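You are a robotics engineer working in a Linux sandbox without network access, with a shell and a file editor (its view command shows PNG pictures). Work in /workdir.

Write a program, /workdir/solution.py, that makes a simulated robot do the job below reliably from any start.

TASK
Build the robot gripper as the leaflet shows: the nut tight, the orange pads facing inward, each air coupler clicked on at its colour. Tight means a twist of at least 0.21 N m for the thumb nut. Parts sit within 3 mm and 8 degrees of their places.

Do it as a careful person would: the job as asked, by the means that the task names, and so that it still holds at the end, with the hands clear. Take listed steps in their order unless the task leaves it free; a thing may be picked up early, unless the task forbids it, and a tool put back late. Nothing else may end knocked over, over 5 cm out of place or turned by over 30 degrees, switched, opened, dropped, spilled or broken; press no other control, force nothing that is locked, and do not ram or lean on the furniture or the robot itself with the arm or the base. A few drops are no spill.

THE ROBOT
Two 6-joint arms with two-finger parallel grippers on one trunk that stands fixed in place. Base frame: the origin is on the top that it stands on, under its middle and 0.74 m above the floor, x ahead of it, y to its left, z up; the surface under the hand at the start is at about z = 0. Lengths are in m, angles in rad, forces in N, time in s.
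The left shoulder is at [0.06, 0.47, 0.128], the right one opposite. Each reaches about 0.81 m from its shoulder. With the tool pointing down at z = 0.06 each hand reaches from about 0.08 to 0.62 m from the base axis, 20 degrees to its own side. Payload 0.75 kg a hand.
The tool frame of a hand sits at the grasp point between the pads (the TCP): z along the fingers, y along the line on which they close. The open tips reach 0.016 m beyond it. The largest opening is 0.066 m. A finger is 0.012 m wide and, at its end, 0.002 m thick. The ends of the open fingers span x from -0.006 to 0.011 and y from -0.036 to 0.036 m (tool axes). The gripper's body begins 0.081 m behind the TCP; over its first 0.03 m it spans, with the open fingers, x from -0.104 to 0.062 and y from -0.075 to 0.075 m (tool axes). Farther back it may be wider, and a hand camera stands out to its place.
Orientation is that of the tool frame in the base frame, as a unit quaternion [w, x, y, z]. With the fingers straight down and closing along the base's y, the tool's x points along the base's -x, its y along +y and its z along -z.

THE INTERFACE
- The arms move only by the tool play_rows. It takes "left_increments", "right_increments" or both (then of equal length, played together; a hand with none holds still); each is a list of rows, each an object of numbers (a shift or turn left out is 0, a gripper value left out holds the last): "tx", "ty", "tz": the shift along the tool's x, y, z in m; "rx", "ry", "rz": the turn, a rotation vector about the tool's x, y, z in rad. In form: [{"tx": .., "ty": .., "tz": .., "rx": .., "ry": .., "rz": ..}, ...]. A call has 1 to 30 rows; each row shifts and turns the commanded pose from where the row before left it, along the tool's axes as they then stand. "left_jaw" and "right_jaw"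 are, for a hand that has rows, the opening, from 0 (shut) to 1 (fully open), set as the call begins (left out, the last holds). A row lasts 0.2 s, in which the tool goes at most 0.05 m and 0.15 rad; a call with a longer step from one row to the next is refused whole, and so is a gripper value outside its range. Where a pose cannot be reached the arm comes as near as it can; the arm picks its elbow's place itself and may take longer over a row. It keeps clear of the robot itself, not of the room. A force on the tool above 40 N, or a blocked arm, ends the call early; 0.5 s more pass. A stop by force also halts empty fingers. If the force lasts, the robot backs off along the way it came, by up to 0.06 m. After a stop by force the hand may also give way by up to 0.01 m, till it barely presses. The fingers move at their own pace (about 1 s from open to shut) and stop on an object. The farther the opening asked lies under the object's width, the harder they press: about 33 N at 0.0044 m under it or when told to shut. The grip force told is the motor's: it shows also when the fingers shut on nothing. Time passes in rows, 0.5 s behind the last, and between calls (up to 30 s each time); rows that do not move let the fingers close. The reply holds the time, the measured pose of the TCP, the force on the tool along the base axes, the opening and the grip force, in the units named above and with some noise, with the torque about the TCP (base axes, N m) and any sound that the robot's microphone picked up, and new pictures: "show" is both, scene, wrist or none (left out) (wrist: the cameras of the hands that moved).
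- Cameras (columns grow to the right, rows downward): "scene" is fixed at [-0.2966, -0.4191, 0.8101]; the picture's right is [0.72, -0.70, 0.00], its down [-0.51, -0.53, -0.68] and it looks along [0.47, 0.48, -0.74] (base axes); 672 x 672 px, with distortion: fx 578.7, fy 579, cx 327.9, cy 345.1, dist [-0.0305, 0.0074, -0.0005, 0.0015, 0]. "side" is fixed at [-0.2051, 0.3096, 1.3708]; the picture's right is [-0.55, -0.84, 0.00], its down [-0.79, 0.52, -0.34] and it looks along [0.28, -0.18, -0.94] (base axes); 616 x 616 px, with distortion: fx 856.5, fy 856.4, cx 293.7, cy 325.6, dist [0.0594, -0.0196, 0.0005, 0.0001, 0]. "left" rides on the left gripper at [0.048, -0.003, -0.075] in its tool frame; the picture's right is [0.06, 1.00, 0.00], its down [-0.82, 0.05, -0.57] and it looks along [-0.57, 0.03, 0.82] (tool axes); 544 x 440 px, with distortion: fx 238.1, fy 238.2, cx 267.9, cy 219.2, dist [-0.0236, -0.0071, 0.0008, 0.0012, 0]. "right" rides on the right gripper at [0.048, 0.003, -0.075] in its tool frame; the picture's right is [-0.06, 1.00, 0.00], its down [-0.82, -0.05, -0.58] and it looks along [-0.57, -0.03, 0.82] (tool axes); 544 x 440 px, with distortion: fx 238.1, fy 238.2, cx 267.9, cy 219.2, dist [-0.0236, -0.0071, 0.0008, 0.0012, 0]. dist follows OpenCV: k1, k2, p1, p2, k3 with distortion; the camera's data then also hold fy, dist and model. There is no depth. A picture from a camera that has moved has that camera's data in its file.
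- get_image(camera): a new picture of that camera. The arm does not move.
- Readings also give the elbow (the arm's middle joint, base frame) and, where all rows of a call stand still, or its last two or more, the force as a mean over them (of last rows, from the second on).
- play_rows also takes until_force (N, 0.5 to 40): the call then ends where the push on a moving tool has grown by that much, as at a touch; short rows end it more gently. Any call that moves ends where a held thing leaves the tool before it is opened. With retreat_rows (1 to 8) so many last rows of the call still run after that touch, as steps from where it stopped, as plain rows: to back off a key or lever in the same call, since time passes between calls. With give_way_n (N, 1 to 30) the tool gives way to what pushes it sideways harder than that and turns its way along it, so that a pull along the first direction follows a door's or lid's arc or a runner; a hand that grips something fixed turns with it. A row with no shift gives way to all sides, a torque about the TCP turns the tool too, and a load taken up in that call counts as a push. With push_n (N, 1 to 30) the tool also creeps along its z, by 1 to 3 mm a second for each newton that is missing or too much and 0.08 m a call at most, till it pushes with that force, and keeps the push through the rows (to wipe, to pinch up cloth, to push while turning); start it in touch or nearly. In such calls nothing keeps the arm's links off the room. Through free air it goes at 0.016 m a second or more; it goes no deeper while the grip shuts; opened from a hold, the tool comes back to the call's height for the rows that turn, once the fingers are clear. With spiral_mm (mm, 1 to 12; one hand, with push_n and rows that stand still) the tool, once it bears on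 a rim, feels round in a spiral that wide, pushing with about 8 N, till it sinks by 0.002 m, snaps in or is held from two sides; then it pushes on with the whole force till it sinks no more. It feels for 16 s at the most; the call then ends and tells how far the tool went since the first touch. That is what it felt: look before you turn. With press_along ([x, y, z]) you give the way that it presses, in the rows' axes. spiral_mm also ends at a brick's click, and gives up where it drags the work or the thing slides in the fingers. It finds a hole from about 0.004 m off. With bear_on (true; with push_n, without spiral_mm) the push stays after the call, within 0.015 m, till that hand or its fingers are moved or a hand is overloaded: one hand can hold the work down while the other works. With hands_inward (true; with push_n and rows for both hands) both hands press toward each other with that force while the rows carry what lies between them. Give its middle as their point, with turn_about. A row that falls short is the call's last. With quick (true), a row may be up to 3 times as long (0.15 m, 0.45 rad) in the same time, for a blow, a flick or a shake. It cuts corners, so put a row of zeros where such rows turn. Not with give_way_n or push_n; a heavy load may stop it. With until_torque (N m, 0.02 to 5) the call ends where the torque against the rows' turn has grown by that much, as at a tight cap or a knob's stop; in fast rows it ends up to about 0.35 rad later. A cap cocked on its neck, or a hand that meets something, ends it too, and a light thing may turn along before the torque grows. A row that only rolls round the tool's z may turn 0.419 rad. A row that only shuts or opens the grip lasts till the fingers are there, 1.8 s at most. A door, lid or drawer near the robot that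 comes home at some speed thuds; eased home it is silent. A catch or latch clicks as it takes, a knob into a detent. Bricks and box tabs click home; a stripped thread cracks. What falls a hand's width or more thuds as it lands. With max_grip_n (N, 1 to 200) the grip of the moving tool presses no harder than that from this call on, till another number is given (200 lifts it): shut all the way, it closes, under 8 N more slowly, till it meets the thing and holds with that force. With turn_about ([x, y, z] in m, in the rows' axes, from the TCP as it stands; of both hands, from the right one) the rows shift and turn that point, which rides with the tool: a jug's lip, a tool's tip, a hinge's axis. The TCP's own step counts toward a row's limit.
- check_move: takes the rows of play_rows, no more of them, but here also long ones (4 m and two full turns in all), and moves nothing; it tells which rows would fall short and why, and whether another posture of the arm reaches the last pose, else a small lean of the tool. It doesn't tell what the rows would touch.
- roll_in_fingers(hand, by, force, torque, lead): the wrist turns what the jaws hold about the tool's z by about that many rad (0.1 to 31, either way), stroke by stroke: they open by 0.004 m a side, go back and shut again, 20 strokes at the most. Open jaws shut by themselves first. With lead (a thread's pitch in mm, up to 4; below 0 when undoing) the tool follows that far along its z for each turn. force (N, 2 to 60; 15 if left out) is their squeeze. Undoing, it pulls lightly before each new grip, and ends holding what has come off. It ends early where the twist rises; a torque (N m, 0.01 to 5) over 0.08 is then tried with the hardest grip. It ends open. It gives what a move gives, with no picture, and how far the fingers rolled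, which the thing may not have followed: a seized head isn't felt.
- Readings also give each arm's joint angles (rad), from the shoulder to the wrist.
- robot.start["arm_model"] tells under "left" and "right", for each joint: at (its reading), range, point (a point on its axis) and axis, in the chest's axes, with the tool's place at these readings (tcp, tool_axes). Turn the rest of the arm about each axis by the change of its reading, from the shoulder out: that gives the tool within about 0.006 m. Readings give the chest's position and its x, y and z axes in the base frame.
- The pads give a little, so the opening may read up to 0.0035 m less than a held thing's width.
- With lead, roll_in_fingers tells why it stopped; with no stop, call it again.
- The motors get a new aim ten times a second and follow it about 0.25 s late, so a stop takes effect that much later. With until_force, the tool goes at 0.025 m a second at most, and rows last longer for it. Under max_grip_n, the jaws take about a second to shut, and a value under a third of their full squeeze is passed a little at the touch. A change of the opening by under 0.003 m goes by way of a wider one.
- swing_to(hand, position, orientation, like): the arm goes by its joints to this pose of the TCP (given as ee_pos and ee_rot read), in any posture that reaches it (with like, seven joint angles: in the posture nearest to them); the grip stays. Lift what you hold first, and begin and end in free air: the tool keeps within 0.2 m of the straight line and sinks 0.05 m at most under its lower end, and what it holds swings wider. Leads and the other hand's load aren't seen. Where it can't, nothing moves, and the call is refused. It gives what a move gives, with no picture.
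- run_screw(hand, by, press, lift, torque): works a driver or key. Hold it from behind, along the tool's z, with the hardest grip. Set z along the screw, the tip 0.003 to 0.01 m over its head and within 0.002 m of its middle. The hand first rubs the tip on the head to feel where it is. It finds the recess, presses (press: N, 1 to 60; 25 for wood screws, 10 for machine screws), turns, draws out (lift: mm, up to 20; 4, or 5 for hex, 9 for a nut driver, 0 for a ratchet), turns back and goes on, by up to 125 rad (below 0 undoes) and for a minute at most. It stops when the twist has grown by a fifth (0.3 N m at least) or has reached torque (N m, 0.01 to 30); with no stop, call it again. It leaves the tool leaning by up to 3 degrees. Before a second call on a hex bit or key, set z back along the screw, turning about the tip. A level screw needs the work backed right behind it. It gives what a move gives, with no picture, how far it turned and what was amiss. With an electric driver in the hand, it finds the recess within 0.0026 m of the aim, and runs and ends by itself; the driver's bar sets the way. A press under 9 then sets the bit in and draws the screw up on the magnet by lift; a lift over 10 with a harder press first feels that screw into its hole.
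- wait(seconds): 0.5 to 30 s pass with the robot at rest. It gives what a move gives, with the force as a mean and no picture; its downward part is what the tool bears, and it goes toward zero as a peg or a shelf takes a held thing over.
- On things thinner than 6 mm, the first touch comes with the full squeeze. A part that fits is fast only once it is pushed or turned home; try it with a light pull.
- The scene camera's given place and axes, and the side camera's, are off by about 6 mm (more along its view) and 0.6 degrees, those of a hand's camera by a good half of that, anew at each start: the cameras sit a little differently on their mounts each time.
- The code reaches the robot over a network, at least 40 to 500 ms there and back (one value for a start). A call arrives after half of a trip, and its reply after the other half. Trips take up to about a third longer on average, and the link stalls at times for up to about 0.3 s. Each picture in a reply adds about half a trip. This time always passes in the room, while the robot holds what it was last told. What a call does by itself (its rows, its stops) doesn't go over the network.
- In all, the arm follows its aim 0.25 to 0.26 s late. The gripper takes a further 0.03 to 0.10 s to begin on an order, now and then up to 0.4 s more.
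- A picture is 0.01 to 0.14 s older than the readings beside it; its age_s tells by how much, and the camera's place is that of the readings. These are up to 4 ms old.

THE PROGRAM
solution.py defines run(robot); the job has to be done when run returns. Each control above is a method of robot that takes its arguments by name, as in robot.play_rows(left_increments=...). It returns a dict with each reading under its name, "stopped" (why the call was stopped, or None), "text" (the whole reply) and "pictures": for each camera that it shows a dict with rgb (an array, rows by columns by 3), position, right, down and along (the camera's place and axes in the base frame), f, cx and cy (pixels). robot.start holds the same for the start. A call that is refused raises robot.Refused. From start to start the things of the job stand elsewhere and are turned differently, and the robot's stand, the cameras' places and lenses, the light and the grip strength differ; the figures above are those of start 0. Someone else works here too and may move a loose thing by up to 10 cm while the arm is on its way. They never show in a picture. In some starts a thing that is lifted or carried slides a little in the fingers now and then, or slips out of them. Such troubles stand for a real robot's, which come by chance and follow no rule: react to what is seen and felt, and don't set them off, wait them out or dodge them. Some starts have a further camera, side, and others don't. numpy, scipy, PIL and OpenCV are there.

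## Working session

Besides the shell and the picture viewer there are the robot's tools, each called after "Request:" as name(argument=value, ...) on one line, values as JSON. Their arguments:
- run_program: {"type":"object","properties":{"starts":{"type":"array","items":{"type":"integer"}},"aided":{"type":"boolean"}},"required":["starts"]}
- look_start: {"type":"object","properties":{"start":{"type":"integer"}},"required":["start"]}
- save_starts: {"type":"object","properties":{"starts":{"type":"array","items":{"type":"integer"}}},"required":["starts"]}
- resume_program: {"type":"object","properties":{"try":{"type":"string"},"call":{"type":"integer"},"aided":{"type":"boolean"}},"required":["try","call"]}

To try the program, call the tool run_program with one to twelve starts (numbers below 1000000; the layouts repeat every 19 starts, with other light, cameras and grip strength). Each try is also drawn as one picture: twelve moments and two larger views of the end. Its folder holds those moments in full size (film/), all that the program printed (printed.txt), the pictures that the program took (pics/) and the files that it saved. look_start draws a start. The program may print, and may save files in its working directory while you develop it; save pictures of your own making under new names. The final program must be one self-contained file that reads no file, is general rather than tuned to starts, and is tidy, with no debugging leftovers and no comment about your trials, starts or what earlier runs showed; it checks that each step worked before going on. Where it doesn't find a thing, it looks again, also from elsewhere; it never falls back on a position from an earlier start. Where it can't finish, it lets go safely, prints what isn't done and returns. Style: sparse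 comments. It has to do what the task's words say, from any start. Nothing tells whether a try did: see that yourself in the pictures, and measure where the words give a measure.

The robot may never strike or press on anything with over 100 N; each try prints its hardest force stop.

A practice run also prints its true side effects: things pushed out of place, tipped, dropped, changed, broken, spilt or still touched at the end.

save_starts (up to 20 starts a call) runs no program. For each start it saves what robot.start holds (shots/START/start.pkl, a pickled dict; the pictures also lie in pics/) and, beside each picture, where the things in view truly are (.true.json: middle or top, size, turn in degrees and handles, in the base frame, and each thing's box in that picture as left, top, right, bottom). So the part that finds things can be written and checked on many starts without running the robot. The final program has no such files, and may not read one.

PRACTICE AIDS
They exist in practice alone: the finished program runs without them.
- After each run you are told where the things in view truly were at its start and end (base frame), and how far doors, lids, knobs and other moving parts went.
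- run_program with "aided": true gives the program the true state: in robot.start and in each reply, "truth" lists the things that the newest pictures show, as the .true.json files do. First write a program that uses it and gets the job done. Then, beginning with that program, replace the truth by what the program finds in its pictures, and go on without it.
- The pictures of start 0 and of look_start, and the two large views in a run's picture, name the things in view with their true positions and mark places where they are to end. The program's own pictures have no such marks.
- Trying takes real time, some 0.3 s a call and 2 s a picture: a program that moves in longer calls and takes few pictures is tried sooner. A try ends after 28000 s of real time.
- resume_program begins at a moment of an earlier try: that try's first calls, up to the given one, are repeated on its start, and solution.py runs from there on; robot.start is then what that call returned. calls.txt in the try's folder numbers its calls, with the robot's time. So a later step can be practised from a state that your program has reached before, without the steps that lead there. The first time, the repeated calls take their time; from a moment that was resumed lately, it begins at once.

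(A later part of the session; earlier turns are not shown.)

```bash
cd /workdir && cat lib_see.py
```

```text
from lib_parts import *
GRAIN = 1.25
# Mean and spread of ln(R/G), ln(B/G) and ln(G) for each colour, measured against the table top.
LOOKS = [(WOOD, (0, 0, -.15), (.035, .08, .35)),
         (STEEL, (-.17, .30, -.05), (.055, .09, .45)),
         (BRASS, (.04, -.50, -.25), (.06, .13, .35)),
         (BRASS, (.02, -1.0, .05), (.08, .27, .25)),
         (BRONZE, (.17, -.31, -.25), (.055, .10, .4)),
         (BLUE, (-.56, .82, -.5), (.18, .2, .5)),
         (RED, (.72, .20, -.8), (.2, .14, .4)),
         (ORANGE, (.50, -.42, -.5), (.12, .22, .4)),
         (BLACK, (-.13, .28, -1.5), (.14, .24, .42))]


def colours(view):
    """For each colour, how surely each pixel has it."""
    if not hasattr(view, 'colours'):
        r, g, b = np.log(view.img + 4).transpose(2, 0, 1)
        look = np.dstack([r - g, b - g, g])
        plain = look[::3, ::3][view.covered[::3, ::3] == 0]
        wood = np.array([.18, -.31, 5.])
        for spread in ((.13, .15, .9), (.07, .1, .6), (.04, .07, .4)):
            near = plain[(np.abs(plain - wood) < spread).all(1)]
            wood = np.median(near, 0) if len(near) > 100 else wood
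        odds = np.zeros((MIRROR,) + g.shape, np.float32)
        for colour, mean, spread in LOOKS:
            odds[colour] += np.exp(-.5 * (((look - wood - mean) / spread) ** 2).sum(2))
        odds *= (view.covered == 0) / (odds.sum(0) + 0.003)
        odds[SHEEN] = odds[BLACK] + odds[STEEL]
        view.colours = odds
    return view.colours


def on_plane(T, rays, z):
    """Where rays of a camera at T meet the level z."""
    d = rays @ T[:3, :3].T
    return T[:3, 3] + d * ((z - T[2, 3]) / np.minimum(d[..., 2], -1e-3))[..., None]


def blobs(view, tints, z, least, most):
    """The places, on the level z, of the patches of these colours that have such an area."""
    mask = (sum(colours(view)[c] for c in tints) > .5).astype(np.uint8)
    _, _, stats, middles = cv2.connectedComponentsWithStats(mask)
    rays, pixels = view.rays(np.nan_to_num(middles)), stats[:, cv2.CC_STAT_AREA]
    P = on_plane(view.T, rays, z)
    areas = pixels * (carry(inv(view.T), P)[:, 2] / view.K[0, 0]) ** 2 / norm(rays, axis=1)
    steep = (view.T[2, 3] - z) / norm(P - view.T[:3, 3], axis=1) > 0.55
    return P[steep & (pixels > 7) & (areas > least) & (areas < most)]


def in_sight(view, point, solids):
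    P = np.linspace(point, view.T[:3, 3], 100)
    return all(solid.depth(carry(inv(T), P)).max() < -2 for T, solid in solids)


class Window:
    """A view's colours round a point, as seen by a camera aimed at it."""

    def __init__(self, view, centre, radius):
        c = carry(inv(view.T), centre)
        self.range, self.half = norm(c), int(radius / GRAIN)
        across = np.cross([0, 1, 0], c)
        R = np.stack([a / norm(a) for a in (across, np.cross(c, across), c)], 1)
        self.T = view.T @ pose(R=R)
        x, y = np.meshgrid(*[np.arange(-self.half, self.half + 1) * GRAIN] * 2)
        P = np.dstack([x, y, x * 0 + self.range]) @ R.T
        self.open, uv = view.shows(P).astype(np.float32), view.project(P)
        self.colours = [view.sample(uv, layer) * self.open for layer in colours(view)]

    def match(self, T, shape, slack):
        """Shifts a shape over the table to where its colours agree best. Returns the agreement and the pose."""
        P = carry(inv(self.T) @ T, shape.skin)
        order, level = np.argsort(-P[:, 2]), shape.outward @ T[2, :3] > .8
        tints = np.select([(shape.tints <= BRONZE) & ~level, (shape.tints == BLACK) & level], [MIRROR, SHEEN], shape.tints)
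        uv = (P[order, :2] / P[order, 2:] * self.range / GRAIN + self.half + .5).astype(int)
        low, high, n = uv.min(0) - 4, uv.max(0) + 5, int(slack / GRAIN)
        if low.min() < n or high.max() > 2 * self.half - n:
            return 0., T
        drawn = np.zeros((high - low)[::-1], np.uint8)
        drawn[uv[:, 1] - low[1], uv[:, 0] - low[0]] = tints[order]
        rim = cv2.dilate(drawn, np.ones((7, 7))) * (cv2.dilate(drawn, np.ones((3, 3))) == 0) > 0
        area = np.s_[low[1] - n:high[1] + n, low[0] - n:high[0] + n]

        def overlap(layer, mask):
            return cv2.matchTemplate(layer[area], mask.astype(np.float32), cv2.TM_CCORR)

        plain = (drawn > 0) & (drawn != MIRROR)
        met = sum(overlap(self.colours[c], (drawn == c) - 1. * rim) for c in np.unique(drawn[plain]))
        score = met / np.maximum(overlap(self.open, plain), 0.7 * plain.sum() + 1)
        v, u = np.unravel_index(score.argmax(), score.shape)
        middle = carry(T, shape.skin.mean(0))
        ray = carry(inv(self.T), middle)
        ray = ray / ray[2] + np.array([u - n, v - n, 0]) * GRAIN / self.range
        return float(score[v, u]), pose(on_plane(self.T, ray, middle[2]) - middle) @ T


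def refit(view, T, shape, pivot, sigmas, reaches, blockers=()):
    """Fits a pose near T, along the base's axes and about a pivot. Returns it with the share of edges met."""
    into = inv(view.T)
    others = [(into @ S, other, 0.7) for S, other in blockers if norm(S[:2, 3] - T[:2, 3]) < 130]
    x, _, share = fit(view, lambda v: into @ about(pivot, v) @ T, shape, np.zeros(6), prior(*sigmas), reaches, others)
    show(view, into @ about(pivot, x) @ T, shape, others)
    return about(pivot, x) @ T, share


def rated(view, window, kind, T):
    """The part fitted near T, scored by its edges and colours."""
    still = kind.round and abs(T[2, 2]) > .99
    for reaches in ((6, 4), (4, 2.5, 2)):
        T, share = refit(view, T, kind.shape, carry(T, kind.middle), (2, 2, .3, .002, .002, .002 if still else .2), reaches)
    return Part(kind, T, share + window.match(T, kind.shape, GRAIN)[0] - (0 if T[2, 2] > .95 else .1))


def guesses(view, kind, mark, seed, rests):
    """How a part whose mark shows at the seed may lie there."""
    window, eye = Window(view, seed, norm(kind.shape.skin - mark.at, axis=1).max() + 21), view.T[:3, 3]
    for rest in rests:
        tries = []
        for yaw in np.arange(0, 360, 360 if kind.round and abs(rest[2, 2]) > .99 else 15) * DEG:
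            T = flat(yaw=yaw) @ rest
            at = carry(T, mark.at)
            shift = eye + (seed - eye) * (eye[2] - at[2]) / (eye[2] - seed[2]) - at
            tries.append(window.match(pose(shift) @ T, kind.shape, 9))
        scores = np.array([score for score, _ in tries])
        peaks = (scores >= np.roll(scores, 1)) & (scores >= np.roll(scores, -1)) & (scores > max(.3, scores.max() - .2))
        for i in [i for i in np.argsort(-scores) if peaks[i]][:3]:
            yield rated(view, window, kind, tries[i][1])


def spot(view, kind, wanted, toppled):
    """The best guess for each patch of the part's colour at a wanted place."""
    for mark in kind.marks:
        for seed in filter(wanted, blobs(view, mark.tints, mark.at[2], 0.2 * mark.area, 2.5 * mark.area)):
            found = list(guesses(view, kind, mark, seed, [np.eye(4)] + (kind.falls if toppled else [])))
            if found:
                yield max(found, key=lambda part: part.score)


def find_again(view, part):
    """The part near where it is thought to lie, with some credit for that."""
    window = Window(view, part.middle, 70)
    again = rated(view, window, part.kind, window.match(part.T, part.kind.shape, 9)[1])
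    again.score += .2
    return again


class Assembly:
    """The outside of the body with what is fitted to it."""

    def __init__(self, fitted):
        pieces = [(np.eye(4), BODY)] + [(part.T, part.kind.shape) for part in fitted]
        self.skin = np.concatenate([carry(T, shape.skin) for T, shape in pieces])
        self.outward = np.concatenate([shape.outward @ T[:3, :3].T for T, shape in pieces])
        self.tints = np.concatenate([shape.tints for _, shape in pieces])


def find_body(view, fitted, fixtures):
    """Finds the body by its coloured ports, wherever it shows. Returns its pose with the share of edges met."""
    whole, best = Assembly(fitted), (None, 0.)
    for kind in COUPLERS:
        port = pose(-kind.seats[0][:3, 3])
        for seed in blobs(view, kind.marks[0].tints, TOP, 120, 900):
            if not in_sight(view, seed, fixtures):
                continue
            window = Window(view, seed, 150)
            score, T = max((window.match(flat(*seed[:2], yaw, TOP) @ port, whole, 12) for yaw in np.arange(45) * 8 * DEG),
                           key=lambda found: found[0])
            if score > .3:
                T, share = refit(view, T, BODY, carry(T, UP * TOP), (15, 15, 15, .06, .06, .1), COARSE[1:],
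                                 [(T @ part.T, part.kind.shape) for part in fitted])
                best = max(best, (T, share * min(1, 2 * view.shows(carry(inv(view.T) @ T, BODY.corners[:, 0])).mean())),
                           key=lambda found: found[1])
    return best


def levelled(T, pivot):
    """The body's pose flat on the table, with the pivot where T has it."""
    S = flat(yaw=yaw_of(T))
    S[:2, 3] = (carry(T, pivot) - carry(S, pivot))[:2]
    return S


class Table:
    """Where the views show bare table top, and what stands on it besides the parts."""
    CELL = 5.

    def __init__(self, views):
        x, y = np.meshgrid(np.arange(-150, 850, self.CELL), np.arange(-700, 700, self.CELL))
        self.cells = np.dstack([x, y, 0 * x])
        wood, seen, strange = np.zeros((3,) + x.shape, np.float32)
        for view in views:
            P = carry(inv(view.T), self.cells)
            uv, shown = view.project(P), view.shows(P) & (norm(P, axis=2) < 2.2 * view.T[2, 3])
            wood = np.maximum(wood, view.sample(uv, colours(view)[WOOD]) * shown)
            strange += (1 - view.sample(uv, colours(view)[:SHEEN].sum(0))) * shown
            seen += shown
        self.bare, self.taken = wood > .5, (wood <= .5) & (seen > 0)
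        self.clutter = [self.leaflet()] + self.boxes(self.taken & (strange > .4 * seen))
        self.room = cv2.distanceTransform(self.bare.astype(np.uint8), cv2.DIST_L2, 3) * self.CELL

    def leaflet(self):
        """The leaning board, found by its foot."""
        n, half, best = 56, 212, (-np.inf, None)
        grid = np.dstack(np.meshgrid(*[np.arange(-n, n + 1) * self.CELL] * 2))
        signs = self.taken.astype(np.float32) - self.bare
        for yaw in np.arange(-45, 46, 1.5) * DEG:
            x, y = (grid @ rot(UP * yaw)[:2, :2]).transpose(2, 0, 1)
            foot = (x > 0) & (x < 40) & (np.abs(y) < half)
            round_it = (x > -25) & (x < 40) & (np.abs(y) < half + 45) & ~foot
            score = cv2.filter2D(signs, -1, foot - 1. * round_it, borderType=cv2.BORDER_CONSTANT)
            at = np.unravel_index(score.argmax(), score.shape)
            best = max(best, (score[at], flat(*self.cells[at][:2], yaw)), key=lambda found: found[0])
        return best[1] @ pose((-5, 0, 0), rot([0, .537, 0])), Box((0, 200), (-half, half), (0, 310), STEEL)

    def boxes(self, mask):
        mask = cv2.morphologyEx(mask.astype(np.uint8), cv2.MORPH_OPEN, np.ones((5, 5)))
        out = []
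        for contour in cv2.findContours(mask, cv2.RETR_EXTERNAL, cv2.CHAIN_APPROX_NONE)[0]:
            P = self.cells[contour[:, 0, 1], contour[:, 0, 0]]
            low, high = P.min(0) - 8, P.max(0) + 8
            if (high - low).max() > 70:
                out.append((np.eye(4), Box((low[0], high[0]), (low[1], high[1]), (0, 135), STEEL)))
        return out

    def room_at(self, p):
        column, row = ((p[:2] - self.cells[0, 0, :2]) / self.CELL + .5).astype(int)
        return self.room[row, column] if 0 <= row < len(self.room) and 0 <= column < len(self.room[0]) else 0
```

```bash
cd /workdir && cat lib_cal.py lib_plan.py lib_dev.py x_drop.py
```

```text
from lib_arm import *
from lib_see import *


class Sighting:
    """A shape's pose in a hand's camera, with its uncertainty."""

    def __init__(self, arm, T, information):
        self.arm, self.q, self.T = arm, arm.q, T
        floor = np.diag([.35 ** 2] * 3 + [.003 ** 2] * 3)
        self.whiten = np.linalg.cholesky(inv(inv(information + 1e-6 * np.eye(6)) + floor)).T

    def miss(self, T):
        return self.whiten @ untwist(inv(self.T) @ T)


def sight_fingers(arm, view):
    T = inv(arm.mount) @ pose(UP * TIP)
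    edges = finger_edges(arm.opening)
    edges[:, 0, 2] -= TIP
    x, seen, share = fit(view, lambda v: T @ twist(v), None, np.zeros(6), prior(5, 5, 5, .01, .01, .01),
                         (14, 10) + MEDIUM, edges=edges)
    return [Sighting(arm, T @ twist(x), seen)] if share > 0.6 else []


def sight_body(arm, view, body):
    if body is None:
        return []
    T = inv(view.T) @ body @ pose(UP * TOP)
    x, seen, share = fit(view, lambda v: T @ twist(v) @ pose(UP * -TOP), BODY, np.zeros(6),
                         prior(15, 15, 15, .06, .06, .1), COARSE)
    note('sight', arm.side, share, x[:3], x[3:] / DEG)
    return [Sighting(arm, T @ twist(x), seen)] if share > 0.6 else []


class Calibration:
    """Finds the arms' joint offsets, the camera mounts and the body's pose from sightings."""

    def __init__(self, arms, body):
        self.arms, self.rough, self.of_body, self.of_fingers = arms, body, [], []
        self.scale = np.r_[([.03] * 6 + [4] * 3 + [.008] * 3) * len(arms), 40, 40, .2]
        self.z, self.error = np.zeros(len(self.scale)), np.inf

    def adopt(self, z):
        v = z * self.scale
        for i, arm in enumerate(self.arms):
            arm.offsets, arm.mount = v[12 * i:12 * i + 6], arm.nominal_mount @ twist(v[12 * i + 6:12 * i + 12])
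        return self.rough @ flat(*v[-3:])

    def misses(self, z):
        top = self.adopt(z) @ pose(UP * TOP)
        return np.concatenate([s.miss(inv(s.arm.fk(s.q + s.arm.offsets) @ s.arm.mount) @ top) for s in self.of_body]
                              + [0.5 * s.miss(inv(s.arm.mount) @ pose(UP * TIP)) for s in self.of_fingers])

    def solve(self):
        z, unit = self.z, np.eye(len(self.z))
        for tolerance in (30, 5):
            r = self.misses(z)
            J = np.stack([(self.misses(z + 1e-4 * e) - r) / 1e-4 for e in unit], 1)
            step, weight = z * 0, r * 0 + 1
            for _ in range(8):
                step = -np.linalg.solve((J.T * weight) @ J + unit, (J.T * weight) @ r + z)
                weight = np.repeat(1 / (1 + (norm((r + J @ step).reshape(-1, 6), axis=1) / tolerance) ** 2), 6)
            z = z + step
        self.z, self.error = z, np.sqrt(np.mean(self.misses(z) ** 2))
        return self.adopt(z)
from lib_cal import *
from itertools import product


class Scene:
    """Where things stand. Fitted parts are given in the body's frame, loose ones in the base's."""

    def __init__(self, arms):
        self.body, self.table, self.fitted, self.loose, self.mishaps = None, None, [], [], []
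        self.trunk = [(np.eye(4), Cylinder(52, (0, 100), STEEL)),
                      (pose(R=rot([0, -.25, 0])), Cylinder(35, (0, 800), STEEL))]
        for arm in arms:
            self.trunk += [(flat(*arm.shoulder[:2]), Cylinder(r, (0, h), STEEL)) for r, h in ((55, 170), (90, 25))]

    def fixtures(self):
        return self.trunk + (self.table.clutter if self.table else [])

    def assembly(self):
        if self.body is None:
            return []
        return [(self.body, BODY)] + [(self.body @ part.T, part.kind.shape) for part in self.fitted]

    def solids(self, but=None):
        return self.assembly() + [(part.T, part.kind.shape) for part in self.loose if part is not but]

    def top(self):
        return max([STUD] + [part.T[2, 3] + part.kind.shape.height for part in self.fitted])

    def missing(self, kind):
        """The kind's empty seats, in the body's frame."""
        return [S for S in kind.seats if all(p.kind is not kind or norm(p.T[:2, 3] - S[:2, 3]) > 10 for p in self.fitted)]

    def gaps(self, T, opening, but=None, load=None):
        """The clearance of the fingers with their load, and that of the rest of the hand."""
        fingers, housing = hand_points(opening)
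        if load is not None:
            fingers = np.r_[fingers, load]
        P = carry(T, np.r_[fingers, housing])
        gap = P[:, 2].copy()
        near = [(S, shape) for S, shape in self.solids(but) if norm(S[:2, 3] - T[:2, 3]) < shape.radius + 150]
        for S, solid in near + self.fixtures():
            gap = np.minimum(gap, -solid.depth(carry(inv(S), P)))
        return gap[:len(fingers)].min(), gap[len(fingers):].min()

    def free_spots(self):
        """Places on the bare table, the handiest first."""
        spots = []
        for p in np.mgrid[130:440:25, -300:301:25].reshape(2, -1).T:
            room = min([self.table.room_at(p)] + [norm(T[:2, 3] - p) - shape.radius for T, shape in self.solids()])
            if room > 34:
                spots.append((max(0, 65 - room) / 10 + norm(p - self.body[:2, 3]) / 100 + abs(p[0] - 270) / 100, p))
        return [p for _, p in sorted(spots, key=lambda spot: spot[0])]


def spins(kind, T):
    """The poses that come to the same as T."""
    return [T @ flat(yaw=a) for a in np.arange(18) * np.pi / 9] if kind.round and abs(T[2, 2]) > .95 else [T]


class Grasp:
    """A hand on a part: turned by quarters about the part's z, and leaning about the line on which it closes."""

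    def __init__(self, arm, kind, quarter, lean):
        self.arm, self.kind, self.lean = arm, kind, lean
        R = rot(UP * quarter * np.pi / 2) @ DOWN @ rot([0, lean, 0])
        self.hold = pose((2, 0, TIP - 4.5 + 4 * abs(np.sin(lean)))) @ inv(pose(kind.waist, R))
        self.width = kind.widths[quarter % len(kind.widths)]
        self.opening = min(FULL_OPENING, self.width + 14)

    def strain(self, scene, tool, above, opening, but):
        """How awkward it is to bring the tool down from above; infinite if it can't be done."""
        arm = self.arm
        stretch = max(arm.stretch(tool), arm.stretch(above))
        q = arm.solve(tool) if stretch < 0.99 else None
        if q is None or arm.room(q) < 0.1:
            return np.inf
        tips, housing = np.min([scene.gaps(T, opening, but) for T in (tool, (tool + above) / 2, above)], 0)
        if tips < -1 or housing < 4:
            return np.inf
        mishaps = sum(norm(tool[:3, :3] - T[:3, :3]) < .6 and norm(tool[:2, 3] - T[:2, 3]) < 60 for T in scene.mishaps)
        return (max(0, stretch - .93) * 25 + max(0, .35 - arm.room(q)) * 6 + mishaps * 1.5
                + max(0, 3 - tips) * .8 + max(0, 8 - tips) * .1 + max(0, 25 - housing) * .1)

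    def poised(self, T):
        """The tool pose with the fingertips a little above the part at T."""
        top = carry(T, self.kind.shape.corners[:, 0])[:, 2].max()
        return raised(T, top + 12.5 - carry(T, self.kind.waist)[2]) @ inv(self.hold)

    def hover(self, T):
        """The tool pose from which the part at T is first looked at."""
        tool = self.poised(T)
        return tool @ pose(UP * -max(20, 80 - carry(tool, UP * TIP)[2]))

    def pick_strain(self, scene, part, T):
        return self.strain(scene, T @ inv(self.hold), self.hover(T), self.opening + 4, part)

    def seat_strain(self, scene, seat, but=None):
        tool = raised(scene.body @ seat, self.kind.short) @ inv(self.hold)
        return self.strain(scene, tool, raised(tool, scene.top() + 14 - seat[2, 3] - self.kind.short), self.width + 4, but)

    def place(self, scene, R, but=None):
        """Where to put the part down, turned by R and by any yaw. Returns the strain and the pose."""
        best, rest = (np.inf, None), self.kind.lying(R)
        if carry(rest @ inv(self.hold), hand_points(self.opening)[1])[:, 2].min() < 4:
            return best
        for count, p in enumerate(scene.free_spots()[:40]):
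            for yaw in np.arange(12) * np.pi / 6:
                T = flat(*p, yaw) @ rest
                strain = self.strain(scene, T @ inv(self.hold), self.hover(T), self.opening, but)
                best = min(best, (strain + count * .1, T), key=lambda o: o[0])
            if best[0] < 1 + count * .3:
                break
        return best


class Plan:
    """Takes a part, seen as standing at start, to a seat in the body's frame or else to a place on the table."""

    def __init__(self, cost=np.inf, grasp=None, part=None, start=None, seat=None, place=None):
        self.cost, self.grasp, self.part, self.start, self.seat, self.place = cost, grasp, part, start, seat, place


def plan_fit(arms, scene, part):
    """The least awkward way to take an upright part straight to its seat."""
    kind, best = part.kind, Plan()
    for lean in np.array([0, 12, -12, 24, -24]) * DEG:
        for arm, quarter in product(arms, range(1 if kind.round else 4)):
            grasp, handicap = Grasp(arm, kind, quarter, lean), abs(lean) * 8 + quarter % 2 * .5
            if handicap > best.cost:
                continue
            cost, start = min(((grasp.pick_strain(scene, part, T), T) for T in spins(kind, part.T)), key=lambda o: o[0])
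            for seat in [T for S in scene.missing(kind) for T in spins(kind, S)]:
                outward = seat[:2, 3] / max(norm(seat[:2, 3]), 1)
                total = handicap + cost + .5 * (norm(outward) + (seat @ inv(grasp.hold))[:2, 0] @ outward) ** 2
                if total < best.cost:
                    total += grasp.seat_strain(scene, seat, part)
                    best = Plan(total, grasp, part, start, seat) if total < best.cost else best
    return best


def plan_shift(arms, scene, part):
    """A way to bring a part to a handier place on the table, as nearly upright as one move can set it."""
    kind, picks, best = part.kind, [], Plan()
    for start, quarter in product(spins(kind, part.T), range(4)):
        side = rot(UP * quarter * np.pi / 2)
        up = start[2, :3] @ side
        if abs(up[1]) > .5 or kind.round and abs(up[2]) > .95 and quarter:
            continue
        tilt = np.arctan2(-up[0], up[2])
        for arm, slant in product(arms, np.array([0, 12, -12, 24, -24, 36, -36, 44, -44, 52, -52, 60, -60]) * DEG):
            left = tilt - np.clip(tilt, slant - 50 * DEG, slant + 50 * DEG)
            grasp = Grasp(arm, kind, quarter, slant - tilt)
            if abs(slant) < .5 or abs(left) < abs(tilt) - 1:
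                cost = grasp.pick_strain(scene, part, start) + abs(slant) + 8 * max(0, abs(left) - .1)
                picks += [(cost, grasp, start, side, tilt, slant)] * int(cost < np.inf)
    for cost, grasp, start, side, tilt, slant in sorted(picks, key=lambda pick: pick[0])[:8]:
        for limit in np.array([54, 46, 38, 0]) * DEG:
            left = tilt - np.clip(tilt, slant - limit, slant + limit)
            total = cost + 8 * max(0, abs(left) - .1)
            if total < best.cost:
                strain, place = grasp.place(scene, rot([0, left, 0]) @ side.T, part)
                best = Plan(total + strain, grasp, part, start, place=place) if total + strain < best.cost else best
    return best


def drawn_in(arm, T, height):
    """The pose over T at that height, nearer to the shoulder where the arm is too short."""
    T = raised(T, max(0, height - T[2, 3]))
    inward = (arm.shoulder - T[:3, 3]) * [1, 1, 0]
    while arm.stretch(T) > 0.985:
        T = pose(inward / norm(inward) * 5) @ T
    return T


def route(arm, scene, goal, load=None):
    """Joint waypoints to the tool pose goal that keep the hand and its load clear."""
    def clearance(q):
        return min(scene.gaps(arm.fk(q + arm.offsets), arm.opening, load=load))

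    def slack(stops):
        worst = np.inf
        for a, b in zip([arm.q] + stops, stops):
            for u in np.linspace(0, 1, 3 + int(np.abs(b - a).max() / .08))[1:-1]:
                q = a + u * (b - a)
                p = arm.fk(q + arm.offsets)[:3, 3]
                wanted = min([22] + [gap - 2 + .15 * norm(p - at) for gap, at in ends])
                worst = min(worst, clearance(q) - wanted)
        return worst

    end, here = arm.solve(goal), arm.tool
    if end is None:
        raise Trouble('out of reach')
    ends = [(clearance(arm.q), here[:3, 3]), (clearance(end), goal[:3, 3])]
    options = [[end]]
    for height in (120, 150, 185, 230):
        up, over = arm.solve(drawn_in(arm, here, height), arm.q), arm.solve(drawn_in(arm, goal, height), end)
        if up is not None and over is not None:
            options += [[up, end], [over, end], [up, over, end]]
            ready = arm.solve(ready_pose(arm))
            for rolls in ([up[5]], [over[5]], [up[5], over[5]]) if height > 150 else []:
                options.append([up] + [np.r_[ready[:5], roll] for roll in rolls] + [over, end])
    best = (-np.inf, None)
    for stops in sorted(options, key=len):
        room = slack(stops)
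        if room >= 0:
            return stops
        best = max(best, (room, stops), key=lambda option: option[0])
    note('route slack', best[0])
    if best[0] < -14:
        raise Trouble('no clear way')
    return best[1]


def ready_pose(arm):
    return pose((230, np.sign(arm.shoulder[1]) * 290, 230), DOWN)


def parked_pose(arm):
    return pose((270, np.sign(arm.shoulder[1]) * 500, 270), DOWN)
from lib_job import *
import pickle as _pk, time as _tm, traceback as _tb
np.set_printoptions(suppress=True, linewidth=200, precision=2)
_NOTES, _SHOWN, _LOG = [], [], []
def note(*a):
    _NOTES.append('%d ' % (len(_LOG) - 1) + ' '.join('%.2f' % v if isinstance(v, float) else str(v) for v in a).replace('\n', ' | '))
def show(view, T, shape, blockers=()):
    _SHOWN.append((len(_LOG) - 1, view.project(carry(T, visible(view, T, shape, blockers)[:, 0])).astype(np.float32)))
class Logged:
    def __init__(s, robot): s._r = robot; s.start = robot.start; s.Refused = robot.Refused; _LOG.append(('start', {}, s._slim(robot.start))); s.t0 = _tm.time()
    def _slim(s, r):
        r = dict(r); r['pictures'] = {k: dict(p, rgb=cv2.imencode('.png', p['rgb'])[1]) for k, p in r.get('pictures', {}).items()}; return r
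    def save(s):
        _pk.dump(_LOG, open('log.pkl', 'wb')); _pk.dump(_SHOWN, open('shown.pkl', 'wb')); open('notes.txt', 'w').write('\n'.join(_NOTES) + '\n'); print('real s', round(_tm.time() - s.t0))
    def __getattr__(s, name):
        f = getattr(s._r, name)
        def g(**k):
            try: r = f(**k)
            except s.Refused as e:
                _LOG.append((name, k, {'refused': str(e)})); raise
            _LOG.append((name, k, s._slim(r))); return r
        return g
def true_pose(t):
    return flat(t['centre'][0] * 1e3, t['centre'][1] * 1e3, (t['yaw'] - (90 if 'body' in t['name'] else 0)) * DEG)
def truth_of(reply, part):
    things = reply.get('truth') or []
    B = [true_pose(t) for t in things if 'body' in t['name']]
    C = [t for t in things if t['name'] == part.kind.name]
    if not B or not C: return ''
    out = []
    for t in C:
        p = carry(inv(B[0]), np.array(t['centre']) * 1e3)
        if norm(p[:2] - part.T[:2, 3]) < 25: out.append('T(r %.1f a %.0f foot %.0f yaw %.0f tilt %s)' % (norm(p[:2]), np.arctan2(p[1], p[0]) / DEG % 360, t['foot_top_z'][0] * 1e3, (t['yaw'] - yaw_of(B[0]) / DEG) % 360, t['tilt']))
    return ' '.join(out) + ' B%s' % np.r_[B[0][:2, 3], yaw_of(B[0]) / DEG].round()
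def true_hold(load):
    arm = load.arm
    C = [t for t in arm.reply.get('truth') or [] if t['name'] == load.kind.name]
    if not C: return ''
    t = min(C, key=lambda t: norm(np.array(t['centre']) * 1e3 - arm.tool[:3, 3]))
    c = np.array([-2.5 if load.kind is FINGER else 0, 0, load.kind.shape.height / 2])
    return '%s t%d' % ((carry(inv(arm.tool), np.array(t['centre']) * 1e3) - carry(load.hold, c)).round(1), t['tilt'])
def stock(job, near):
    return ' '.join('%s(%d,%d%s)%.2f' % (p.kind.name.split()[-1 if 'air' not in p.kind.name else 0], *p.middle[:2], '' if p.upright else ',t%d' % round(np.arccos(p.T[2, 2].clip(-1, 1)) / DEG), p.score) for p in job.scene.loose if near is None or norm(p.middle - near) < 70)
def error(job, seat):
    return '%s %s' % ((untwist(inv(seat) @ inv(job.scene.body) @ job.active.tool @ job.load.hold) * [1, 1, 1, 1 / DEG, 1 / DEG, 1 / DEG]).round(1), job.active.reply[job.active.side + '_contact_force'])
def run(robot):
    robot = Logged(robot)
    try:
        job = Job(robot)
        try: job.work()
        except Trouble as t: note('GAVE UP', t); print('gave up', t)
        job.finish()
    except Exception:
        note(_tb.format_exc()); print(_tb.format_exc()[-600:])
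    robot.save()
def all_truth(job):
    return ' '.join('%s(%d,%d,%d y%d t%d)' % (t['name'].split()[-1], *(np.array(t['centre']) * 1e3), t['yaw'], t['tilt']) for t in job.active.reply.get('truth') or [] if t['name'] == job.dropped.name)
class DropJob(Job):
    mode = dropped = None
    def let_fall(self, T, target):
        arm = self.active; self.dropped = self.load.kind; self.mode = None
        Job.travel(self, arm, T)
        d = (target - arm.tool[:3, 3]) * [1, 1, 0]; d = d / max(norm(d), 1) * self.speed
        R = arm.tool[:3, :3]; s = R.T @ d / 1e3; w = self.rng.normal(0, .06, 2)
        arm.play([dict(tx=s[0], ty=s[1], tz=s[2], rx=w[0], ry=w[1])] * 2 + [{}], self.load.width + 8)
        arm.synced = False
        arm.play([{}] * 5, show='scene')
        note('DROP', self.dropped.name, arm.tool[:3, 3], arm.reply.get('heard'), all_truth(self))
        self.load = None
    def table_drop(self, kind):
        plan = self.choose(kind)
        if not self.pick(plan): return False
        arm, rng = self.active, self.rng
        spots = [p for p in self.scene.free_spots() if norm(p - self.scene.body[:2, 3]) > 130 and norm(p - arm.shoulder[:2]) < 480]
        p = spots[rng.integers(min(25, len(spots)))]
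        T = arm.tool; T[:3, 3] = np.r_[p, rng.uniform(90, 170)]
        self.speed = rng.uniform(5, 25)
        self.let_fall(T, self.scene.body[:3, 3])
        return True
    def erect(self, kind):
        parts = [p for p in self.scene.loose if p.kind is kind]
        if len(parts) < len(self.scene.missing(kind)): raise Trouble('it is not in sight')
        bad = [p for p in parts if not p.upright]
        if not bad: return True
        plan = plan_shift(self.arms, self.scene, bad[0])
        if not plan.grasp: raise Trouble('no hand can get at it')
        note('ERECT', kind.name, plan.grasp.arm.side, plan.cost, plan.grasp.lean / DEG, plan.place[:3, 2:].T)
        if self.pick(plan): self.set_down(plan.place)
        return False
    def insert(self, seat):
        if self.mode != 'over': return Job.insert(self, seat)
        rng = self.rng; T = self.over(seat, self.scene.top() + rng.uniform(14, 40))
        d = (self.active.tool - T)[:3, 3] * [1, 1, 0]; d /= norm(d)
        self.speed = rng.uniform(0, 8)
        self.let_fall(pose(d * rng.uniform(0, 35)) @ T, T[:3, 3])
        self.mode = 'over'
        raise Dropped()
class Dropped(Exception): pass
def run(robot):
    robot = Logged(robot)
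    try:
        job = DropJob(robot); rng = job.rng = np.random.default_rng(int(abs(sum(robot.start['left_joint angles'])) * 1e4) + int(robot.start['pictures']['left']['rgb'].sum()))
        try:
            job.prepare()
            pool = [FINGER, FINGER, COUPLERS[rng.integers(2)], SENSOR, SENSOR, NUT, RING, PISTON, SLIDE, COVER]
            for kind in [pool[i] for i in rng.permutation(len(pool))[:3]]:
                try:
                    job.persist(lambda: job.table_drop(kind))
                    job.recover(); job.survey(0)
                    job.persist(lambda: job.erect(kind))
                    note('ERECTED', kind.name)
                except Trouble as t: note('GAVE UP', kind.name, t)
            first = rng.integers(0, 11)
            for i, kind in enumerate(ORDER):
                for again in range(4):
                    job.mode = 'over' if i >= first and again < 2 else None
                    try:
                        job.persist(lambda: job.fit_one(kind)); break
                    except Dropped:
                        on = False
                        for arm in job.arms:
                            for T in job.body_views(arm)[:4]:
                                if job.look_from(arm, T):
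                                    note('PERCH', arm.side, len(job.scene.fitted), kind.name)
                                    on |= sum(t['name'] == kind.name and t['centre'][2] > .03 and norm(np.array(t['centre'][:2]) * 1e3 - job.scene.body[:2, 3]) < 70 for t in arm.reply['truth']) > sum(p.kind is kind for p in job.scene.fitted)
                        note('FITTED', [(p.kind.name, p.T.round(3).tolist()) for p in job.scene.fitted], job.scene.body.round(4).tolist())
                        if on: raise Trouble('on the assembly')
                        job.survey(0)
                if kind is NUT: job.persist(lambda: job.tighten(job.scene.fitted[-1]) or True)
        except Trouble as t: note('GAVE UP', t); print('gave up', t)
        job.finish()
    except Exception:
        note(_tb.format_exc()); print(_tb.format_exc()[-600:])
    robot.save()
```

```bash
cd /workdir && cat lib_job.py
```

```text
from lib_plan import *
PAD = np.array([2., 0, TIP - 4])
# Where each hand looks from: x, y on its own side, and its forward lean in degrees.
LOOKOUTS = ((120, 310, 0), (110, 130, 0), (240, 130, 0), (370, 130, 0), (370, 130, 25), (370, 340, 25), (370, 340, 0),
            (240, 340, 0))


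class Load:
    """A part in the fingers. Its hold is its pose in the tool frame."""

    def __init__(self, grasp, T):
        self.grasp, self.arm, self.kind, self.width = grasp, grasp.arm, grasp.kind, grasp.arm.opening
        off = untwist(pose(-PAD) @ inv(self.arm.tool) @ T @ inv(grasp.hold) @ pose(PAD))
        self.hold = self.anchor = about(PAD, off * [1, 0, 1, 0, 1, 0]) @ grasp.hold
        self.first, self.best = None, 0.

    def held(self):
        return self.arm.opening > self.width - 4

    def sight(self, view, start, sigmas, reaches):
        into = inv(self.arm.mount)
        x, _, share = fit(view, lambda v: into @ about(PAD, v) @ self.anchor, self.kind.shape, start, prior(*sigmas),
                          reaches)
        return share, about(PAD, x) @ self.anchor

    def watch(self, view, jolted):
        """Follows the part if it has slid, and masks it out of the view."""
        def pixels(T):
            return view.project(carry(inv(self.arm.mount) @ T, self.kind.shape.corners[:, 0]))

        share, self.hold = self.sight(view, np.zeros(6), (1.2, .4, 1, .005, .012, .01), MEDIUM[1:])
        self.first = self.hold if self.first is None else self.first
        self.best = max(self.best, share)
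        moved = norm(pixels(self.hold) - pixels(self.first), axis=1).mean()
        note('  held', share, 'px', moved, true_hold(self), self.arm.opening)
        if jolted or moved > 1.5 or share < .75 * self.best:
            found, hold = max((self.sight(view, [0, 0, dz, 0, ry, 0], (1.5, .4, 2.5, .005, .08, .01), MEDIUM)
                               for dz, ry in ((0, 0), (3, 0), (0, .12), (0, -.12))), key=lambda found: found[0])
            note('  slid?', found, (untwist(pose(-PAD) @ hold @ inv(self.anchor) @ pose(PAD)) * [1, 1, 1, 57.3, 57.3, 57.3]))
            if found > share + .05:
                self.first = self.anchor = self.hold = hold
        show(view, inv(self.arm.mount) @ self.hold, self.kind.shape)
        view.cover(carry(inv(self.arm.mount) @ self.hold, self.kind.shape.skin))


class Job:
    def __init__(self, robot):
        self.arms = [Arm(robot, side) for side in ('left', 'right')]
        self.scene = Scene(self.arms)
        self.active = self.load = None
        self.turned, self.tight = 0., False

    def check_grip(self):
        if self.load and not self.load.held():
            raise Trouble('it slipped out of the fingers')

    def travel(self, arm, goal):
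        if self.active not in (None, arm):
            self.park(self.active)
        self.active = arm
        load = self.load and carry(self.load.hold, self.load.kind.shape.corners[::12, 0])
        for q in route(arm, self.scene, goal, load):
            if np.abs(q - arm.q).max() > 0.01 or not arm.synced:
                arm.swing(q)
                self.check_grip()

    def park(self, arm):
        self.travel(arm, parked_pose(arm))
        self.active = None

    def look(self, jolted=False):
        view = self.active.look()
        self.check_grip()
        if self.load:
            self.load.watch(view, jolted)
        return view

    def look_from(self, arm, T):
        """The view from a tool pose, or None if the hand can't get there."""
        T = drawn_in(arm, T, 0)
        try:
            if min(self.scene.gaps(T, FULL_OPENING)) > 15:
                self.travel(arm, T)
                return arm.look()
        except Trouble as trouble:
            note('no view', T[:3, 3], trouble)
            pass
        return None

    def look_around(self, turn):
        """Each hand's pictures of its side of the table, with its camera turned outward by so many quarters."""
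        pictures = []
        for arm in self.arms[::-1] if self.active is self.arms[1] else self.arms:
            arm.grip(FULL_OPENING)
            side = np.sign(arm.shoulder[1])
            for x, y, lean in LOOKOUTS:
                R = rot([0, -lean * DEG, 0]) @ rot(UP * side * turn * np.pi / 2) @ DOWN
                if self.look_from(arm, pose((x, y * side, 240), R)):
                    pictures.append((arm, arm.reply))
                    note('SURVEY', arm.side)
        return pictures

    def locate_body(self, views):
        T, share = max((find_body(view, self.scene.fitted, self.scene.fixtures()) for view in views),
                       key=lambda found: found[1], default=(None, 0))
        note('BODY', share, T is not None and np.r_[T[:3, 3], yaw_of(T) / DEG])
        if share < .45:
            raise Trouble('the body is not in sight')
        self.scene.body = levelled(T, UP * TOP)

    def take_stock(self, views, near=None):
        """Lists the loose parts from the views: all of them, or those round a part that was known before."""
        scene = self.scene
        known = [] if near is None else [find_again(view, near) for view in views]
        kept = [] if near is None else [part for part in scene.loose if part is not near]
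        for toppled in (False, True):
            found = [part for view in views for kind in dict.fromkeys(ORDER) if scene.missing(kind)
                     for part in spot(view, kind, lambda seed: (near is None or norm(seed - near.middle) < 70)
                                      and in_sight(view, seed, scene.assembly() + scene.fixtures()), toppled)]
            scene.loose = []
            for part in sorted(found + known, key=lambda part: -part.score) + kept:
                if (part.score > 1.1 and sum(other.kind is part.kind for other in scene.loose) < len(scene.missing(part.kind))
                        and all(norm(part.middle - other.middle) > 14 for other in scene.loose)):
                    scene.loose.append(part)
            if sum(part.score > 1.45 for part in scene.loose) == len(ORDER) - len(scene.fitted):
                break
        note('STOCK', len(views), toppled, stock(self, near and near.middle))

    def survey(self, turn):
        views = [arm.view(reply) for arm, reply in self.look_around(turn)]
        self.locate_body(views)
        self.take_stock(views)

    def body_views(self, arm):
        """Tool poses, far apart by the joints, from which the camera sees the body."""
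        centre, options = self.scene.body[:3, 3] + UP * TOP, []
        out = centre - arm.shoulder
        facing = rot(UP * np.arctan2(out[1], out[0]))
        for lean, side, roll in product((-10, 5, 20, 35), (-15, 0, 15), (-130, -65, 0, 65, 130)):
            R = facing @ rot([side * DEG, -lean * DEG, 0]) @ rot(UP * roll * DEG) @ DOWN
            T = pose(centre - R @ [10, 0, 95], R)
            q = arm.solve(T) if arm.stretch(T) < 0.97 else None
            if q is not None and arm.room(q) > 0.2 and min(self.scene.gaps(T, FULL_OPENING)) > 35:
                options.append((np.r_[q[:3] * 2, R[:, 2] * 3, q[5] * .5], T))
        if not options:
            return []
        middle = np.mean([key for key, _ in options], 0)
        chosen = [min(options, key=lambda o: norm(o[0] - middle))]
        while len(chosen) < min(6, len(options)):
            chosen.append(max(options, key=lambda o: min(norm(o[0] - key) for key, _ in chosen)))
        return [raised(chosen[0][1], 30)] + [T for _, T in sorted(chosen[1:], key=lambda o: o[0][-1])]

    def calibrate(self):
        scene, known = self.scene, Calibration(self.arms, self.scene.body)
        for arm in self.arms[::-1]:
            for i, T in enumerate(self.body_views(arm)):
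                view = self.look_from(arm, T)
                if view:
                    known.of_fingers += sight_fingers(arm, view) if i < 3 else []
                    known.of_body += (sight_body(arm, view, scene.body)
                                      or sight_body(arm, view, find_body(view, [], scene.fixtures())[0]))
                    scene.body = known.solve() if known.of_body else scene.body
        note('CAL', repr(known.z.round(4).tolist()))
        note('calibrated', len(known.of_body), known.error, scene.body[:2, 3])
        if len(known.of_body) < 6 or known.error > 1.5:
            raise Trouble('the sightings of the body do not agree')

    def prepare(self):
        """Learns the table's layout and the arms' errors."""
        for arm in self.arms:
            self.park(arm)
        for turn in (0, -1, 0, 1):
            try:
                pictures = self.look_around(turn)
                views = [arm.view(reply) for arm, reply in pictures]
                self.scene.table = self.scene.table or Table(views)
                self.locate_body(views)
                self.calibrate()
            except Trouble as trouble:
                note('TROUBLE preparing', trouble)
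                continue
            views = [arm.view(reply) for arm, reply in pictures]
            self.scene.table = Table(views)
            return self.take_stock(views)
        raise Trouble('the body could not be made out')

    def choose(self, kind):
        parts = [part for part in self.scene.loose if part.kind is kind]
        if not parts:
            raise Trouble('it is not in sight')
        for planner, among in ((plan_fit, [part for part in parts if part.upright]), (plan_shift, parts)):
            plan = min((planner(self.arms, self.scene, part) for part in among), key=lambda plan: plan.cost, default=Plan())
            if plan.grasp:
                return plan
        raise Trouble('no hand can get at it')

    def pick(self, plan):
        scene, grasp, old = self.scene, plan.grasp, plan.part
        arm, kind = grasp.arm, grasp.kind
        arm.grip(grasp.opening)
        self.travel(arm, grasp.hover(plan.start))
        self.take_stock([arm.look()], old)
        near = [part for part in scene.loose if part.kind is kind and norm(part.middle - old.middle) < 70]
        if not near:
            raise Trouble('it is no longer there')
        part = min(near, key=lambda part: norm(part.middle - old.middle))
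        T = min(spins(kind, part.T), key=lambda T: norm(T[:3, :3] - plan.start[:3, :3]))
        if (norm(part.middle - old.middle) > 15 or norm(T[:3, :3] - plan.start[:3, :3]) > .5
                or grasp.pick_strain(scene, part, T) == np.inf):
            return False
        arm.line(grasp.poised(T), 8, show='wrist')
        still = kind.round and abs(T[2, 2]) > .95
        S, share = refit(arm.look(), T, kind.shape, carry(T, kind.waist), (4, 4, .7, .003, .003, .003 if still else .1),
                         MEDIUM, scene.solids(part))
        note('  seen', part.score, part.middle - old.middle, share, untwist(inv(T) @ S))
        if share < 0.35:
            raise Trouble('it is no longer there')
        goal = S @ inv(grasp.hold)
        arm.line(goal, 8)
        arm.line_up(PAD, carry(goal, PAD), 0, 0.8)
        arm.relax()
        arm.grip(0, show='wrist')
        note('  grip', arm.opening, untwist(inv(goal) @ arm.tool)[:3])
        if not grasp.width - 4.5 < arm.opening < grasp.width + 2:
            raise Trouble('the grasp missed')
        scene.loose.remove(part)
        self.load = Load(grasp, S)
        self.look()
        arm.line(raised(arm.tool, 20), 8, show='wrist')
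        self.look()
        return True

    def set_down(self, T):
        load, arm = self.load, self.active
        self.travel(arm, raised(T, 40) @ inv(load.hold))
        self.look()
        tool = T @ inv(load.hold)
        arm.line(raised(tool, 6), 8)
        arm.line_up(PAD, carry(tool, PAD), 4, 1.5)
        arm.dip(PAD, 8)
        self.check_grip()
        arm.relax()
        self.load = None
        arm.grip(load.grasp.opening)
        arm.line(load.grasp.poised(T), 8)
        arm.line(load.grasp.hover(T), 8, show='wrist')
        self.take_stock([arm.look()], Part(load.kind, T))

    def track_body(self, view, seat, reaches=MEDIUM):
        """Keeps the body's pose true to the view, above all at a seat. Returns how far that seat has moved."""
        scene, pivot = self.scene, np.r_[seat[:2, 3], TOP]
        before = carry(scene.body, pivot)
        for search in (False, True):
            if search:
                self.locate_body([view])
            T, share = refit(view, scene.body, BODY, carry(scene.body, pivot), (3, 3, 1, .003, .003, .03), reaches,
                             scene.assembly()[1:])
            note('  body', share, carry(T, pivot) - before)
            if share > 0.5:
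                scene.body = levelled(T, pivot)
                return norm(carry(scene.body, pivot) - before)
        raise Trouble('the body is not in sight')

    def over(self, seat, height):
        """The tool pose that has the load in line with the seat, its foot at that height."""
        return self.scene.body @ raised(seat, height - seat[2, 3]) @ inv(self.load.hold)

    def foot(self):
        return (self.active.tool @ self.load.hold)[2, 3]

    def enter(self, seat):
        """Brings the load over its seat and sets it a little way in."""
        arm, gate = self.active, self.load.kind.gate
        for _ in range(3):
            self.travel(arm, self.over(seat, self.scene.top() + 14))
            if self.track_body(self.look(), seat, COARSE[1:]) < 6:
                break
        if self.load.grasp.seat_strain(self.scene, seat) == np.inf:
            raise Trouble('this hand cannot reach the seat')
        for attempt in range(3):
            for height in [gate + 15] * int(self.foot() > gate + 25) + [gate + 6]:
                arm.line(self.over(seat, height), 5, show='wrist')
                self.track_body(self.look(), seat)
            point = self.load.hold[:3, 3]
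            arm.line_up(point, carry(self.over(seat, gate), point), 4, 0.35)
            note(' hover', error(self, seat))
            arm.dip(point, self.foot() - gate + 7)
            note(' dip', self.foot() - gate, error(self, seat))
            self.check_grip()
            if self.foot() > gate - 2.5 and attempt:
                arm.feel()
                note(' spiral', self.foot() - gate, error(self, seat))
            if self.foot() < gate - 2.5:
                return
            arm.line(self.over(seat, gate + 10), 4, show='wrist')
            self.track_body(self.look(jolted=True), seat, COARSE[1:])
        raise Trouble('it does not go in')

    def push(self, seat):
        """Takes the load the rest of the way down."""
        arm, kind = self.active, self.load.kind
        floor, stalls = seat[2, 3] + kind.short, 0
        while self.foot() > floor + (1.5 if stalls == 0 else 4) and stalls < 3:
            if stalls:
                arm.feel()
                note(' spiral', error(self, seat))
            before = self.foot()
            arm.line(self.over(seat, max(before - 9, floor - 4)), 2.5, touching=True)
            note(' push', error(self, seat), arm.reply.get('heard'))
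            self.check_grip()
            stalls += before - self.foot() < 1.5
        for depth in (7, 11, 15) if kind in COUPLERS else (7,) if kind is PISTON else ():
            if not arm.clicked:
                arm.line(self.over(seat, floor - depth), 2, touching=True)
                note(' more', error(self, seat), arm.reply.get('heard'))

    def clear_out(self, part):
        arm = self.active
        top = max(TOP, part.T[2, 3] + part.kind.short + part.kind.shape.height)
        arm.line(raised(arm.tool, top + 12 - carry(arm.tool, UP * TIP)[2]), 5)
        arm.grip(45, show='wrist')

    def inspect(self, part):
        """How far a fitted part stands above its seat; None if it doesn't show there."""
        scene, view = self.scene, self.look()
        self.track_body(view, part.T)
        T = scene.body @ part.T
        others = [(S, shape) for S, shape in scene.assembly() if norm(S - T) > 1]
        S, share = max((refit(view, raised(T, h), part.kind.shape, T[:3, 3], (.6, .6, 4, .02, .02, .01), MEDIUM, others)
                        for h in (0, 7)), key=lambda found: found[1] - .015 * abs(found[0][2, 3] - T[2, 3]))
        note(' DONE', share, untwist(inv(T) @ S)[:3], truth_of(self.active.reply, part))
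        return S[2, 3] - T[2, 3] if share > .3 else None

    def press(self, part, proud):
        """Presses a part home with the fingertips. Returns how far it stays above its seat."""
        arm, kind = self.active, part.kind
        top = carry(self.scene.body @ part.T, np.r_[kind.waist[:2], kind.shape.height])
        tip = np.array([2., 0, TIP])
        arm.grip(max(0, kind.widths[0] - 7.5))
        arm.line_up(tip, top, proud + 5, .5)
        arm.dip(tip, proud + 5 + (14 if kind in COUPLERS else 8))
        proud = carry(arm.tool, tip)[2] - top[2]
        note(' press', carry(arm.tool, tip) - top, arm.reply.get('heard'))
        self.clear_out(part)
        return proud

    def insert(self, seat):
        arm, load = self.active, self.load
        kind, part = load.kind, Part(load.kind, seat)
        arm.clicked = False
        self.enter(seat)
        self.push(seat)
        felt = self.foot() - seat[2, 3] - kind.short
        arm.relax()
        self.load = None
        arm.grip(load.width + (3.5 if kind is PISTON else 6))
        self.scene.fitted.append(part)
        self.clear_out(part)
        seen = self.inspect(part)
        if kind is NUT or seen is not None and seen < 3 and felt < 2 and (arm.clicked or kind not in COUPLERS):
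            return
        note('DOUBT', felt, seen, arm.clicked)
        proud = self.press(part, max(seen or 0, felt, 0))
        if abs(proud) > 3.5 or kind in COUPLERS and not arm.clicked:
            note('UNSURE', kind.name)

    def snug(self, idle):
        """Turns the nut on in small steps. Returns the greatest twist that it took."""
        arm, twists, start = self.active, [0.], self.active.tool[:2, 3]
        while len(twists) < 14 and arm.room(arm.q) > .06 and norm(arm.tool[:2, 3] - start) < 1.5:
            arm.roll(.035, .02)
            twists.append(arm.roll_torque() - idle)
            if np.mean(twists[-2:]) > .28:
                break
        note(' snug', np.array(twists), idle, arm.reply.get('heard'))
        return max(np.convolve(twists, [.5, .5]))

    def tighten(self, nut):
        scene, pad, idle, twists = self.scene, UP * (TIP - 4.5), [.04], []
        options = [(Grasp(arm, NUT, 0, 0).seat_strain(scene, seat) - (arm is self.active) * .5, arm, seat)
                   for arm in self.arms for seat in spins(NUT, nut.T)[::3]]
        _, arm, seat = min(options, key=lambda option: option[0])
        arm.grip(38)
        self.travel(arm, scene.body @ raised(seat, NUT.short + 40) @ pose(NUT.waist, DOWN) @ pose(-pad))
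        self.track_body(self.look(), seat, COARSE[1:])
        arm.line(scene.body @ raised(seat, NUT.short) @ pose(NUT.waist, DOWN) @ pose(-pad), 6)
        for _ in range(13):
            arm.roll(-2.85 - arm.rolled(), .41, show='wrist')
            self.track_body(self.look(), seat)
            height = max(0, NUT.short - self.turned * PITCH / (2 * np.pi))
            arm.line_up(pad, carry(scene.body @ raised(seat, height), NUT.waist), 0, .55)
            arm.relax()
            arm.grip(0)
            if not NUT.widths[0] - 4.5 < arm.opening < NUT.widths[0] + 2:
                raise Trouble('the nut is not between the fingers')
            arm.dip(pad, 2)
            start = arm.rolled()
            arm.roll(5.5, .2, until_torque=.14)
            self.turned += arm.rolled() - start
            note(' stroke', self.turned, arm.roll_torque(), arm.reply['stopped'] and arm.reply['stopped'][:50], arm.opening)
            if not arm.reply['stopped']:
                idle.append(arm.roll_torque())
            elif self.turned > 25:
                twists.append(self.snug(np.median(idle)))
                self.tight = max(twists) > (.27, .23, .21)[min(len(twists), 3) - 1]
            arm.relax()
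            arm.grip(38)
            if self.tight:
                break
        self.clear_out(nut)
        self.inspect(nut)
        if not self.tight:
            raise Trouble('the nut does not come tight')

    def recover(self):
        """Gets the hand up and free; what it still holds goes back on the table."""
        arm, load = self.active, self.load
        if arm is None:
            return
        if load:
            arm.grip(0)
        if not load or not load.held():
            self.load = None
            arm.grip(min(FULL_OPENING, arm.opening + 8))
        low = self.foot() if self.load else carry(arm.tool, UP * TIP)[2]
        if low < 70:
            arm.line(raised(arm.tool, min(45, 85 - low)), 6)
        if self.load:
            self.check_grip()
            strain, T = load.grasp.place(self.scene, np.eye(3))
            if T is None:
                raise Trouble('there is no place to put it')
            self.set_down(T)

    def persist(self, step):
        """Tries a step until it reports being done, with a new look round after each trouble."""
        turns, fresh, self.scene.mishaps = [0, 0, -1, 1, 0, 2], True, []
        for _ in range(14):
            try:
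                if not fresh:
                    self.recover()
                    self.survey(turns.pop(0))
                    fresh = True
                if step():
                    return
            except Trouble as trouble:
                note('TROUBLE', trouble, self.active and self.active.reply['stopped'])
                if not turns:
                    raise
                self.scene.mishaps += [self.active.tool] if self.active else []
                fresh = False
        raise Trouble('it keeps going wrong')

    def fit_one(self, kind):
        plan = self.choose(kind)
        note('PART', kind.name, plan.grasp.arm.side, plan.cost, plan.grasp.lean / DEG, plan.seat is None and plan.place[:3, 2:].T, plan.grasp.arm.reply['time_s'])
        if self.pick(plan):
            if plan.seat is None:
                self.set_down(plan.place)
            else:
                self.insert(plan.seat)
                return True
        return False

    def work(self):
        self.prepare()
        for kind in ORDER:
            self.persist(lambda: self.fit_one(kind))
            if kind is NUT:
                self.persist(lambda: self.tighten(self.scene.fitted[-1]) or True)

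    def finish(self):
        for _ in range(2):
            try:
                self.recover()
                break
            except Trouble:
                pass
        if self.active:
            self.park(self.active)
```

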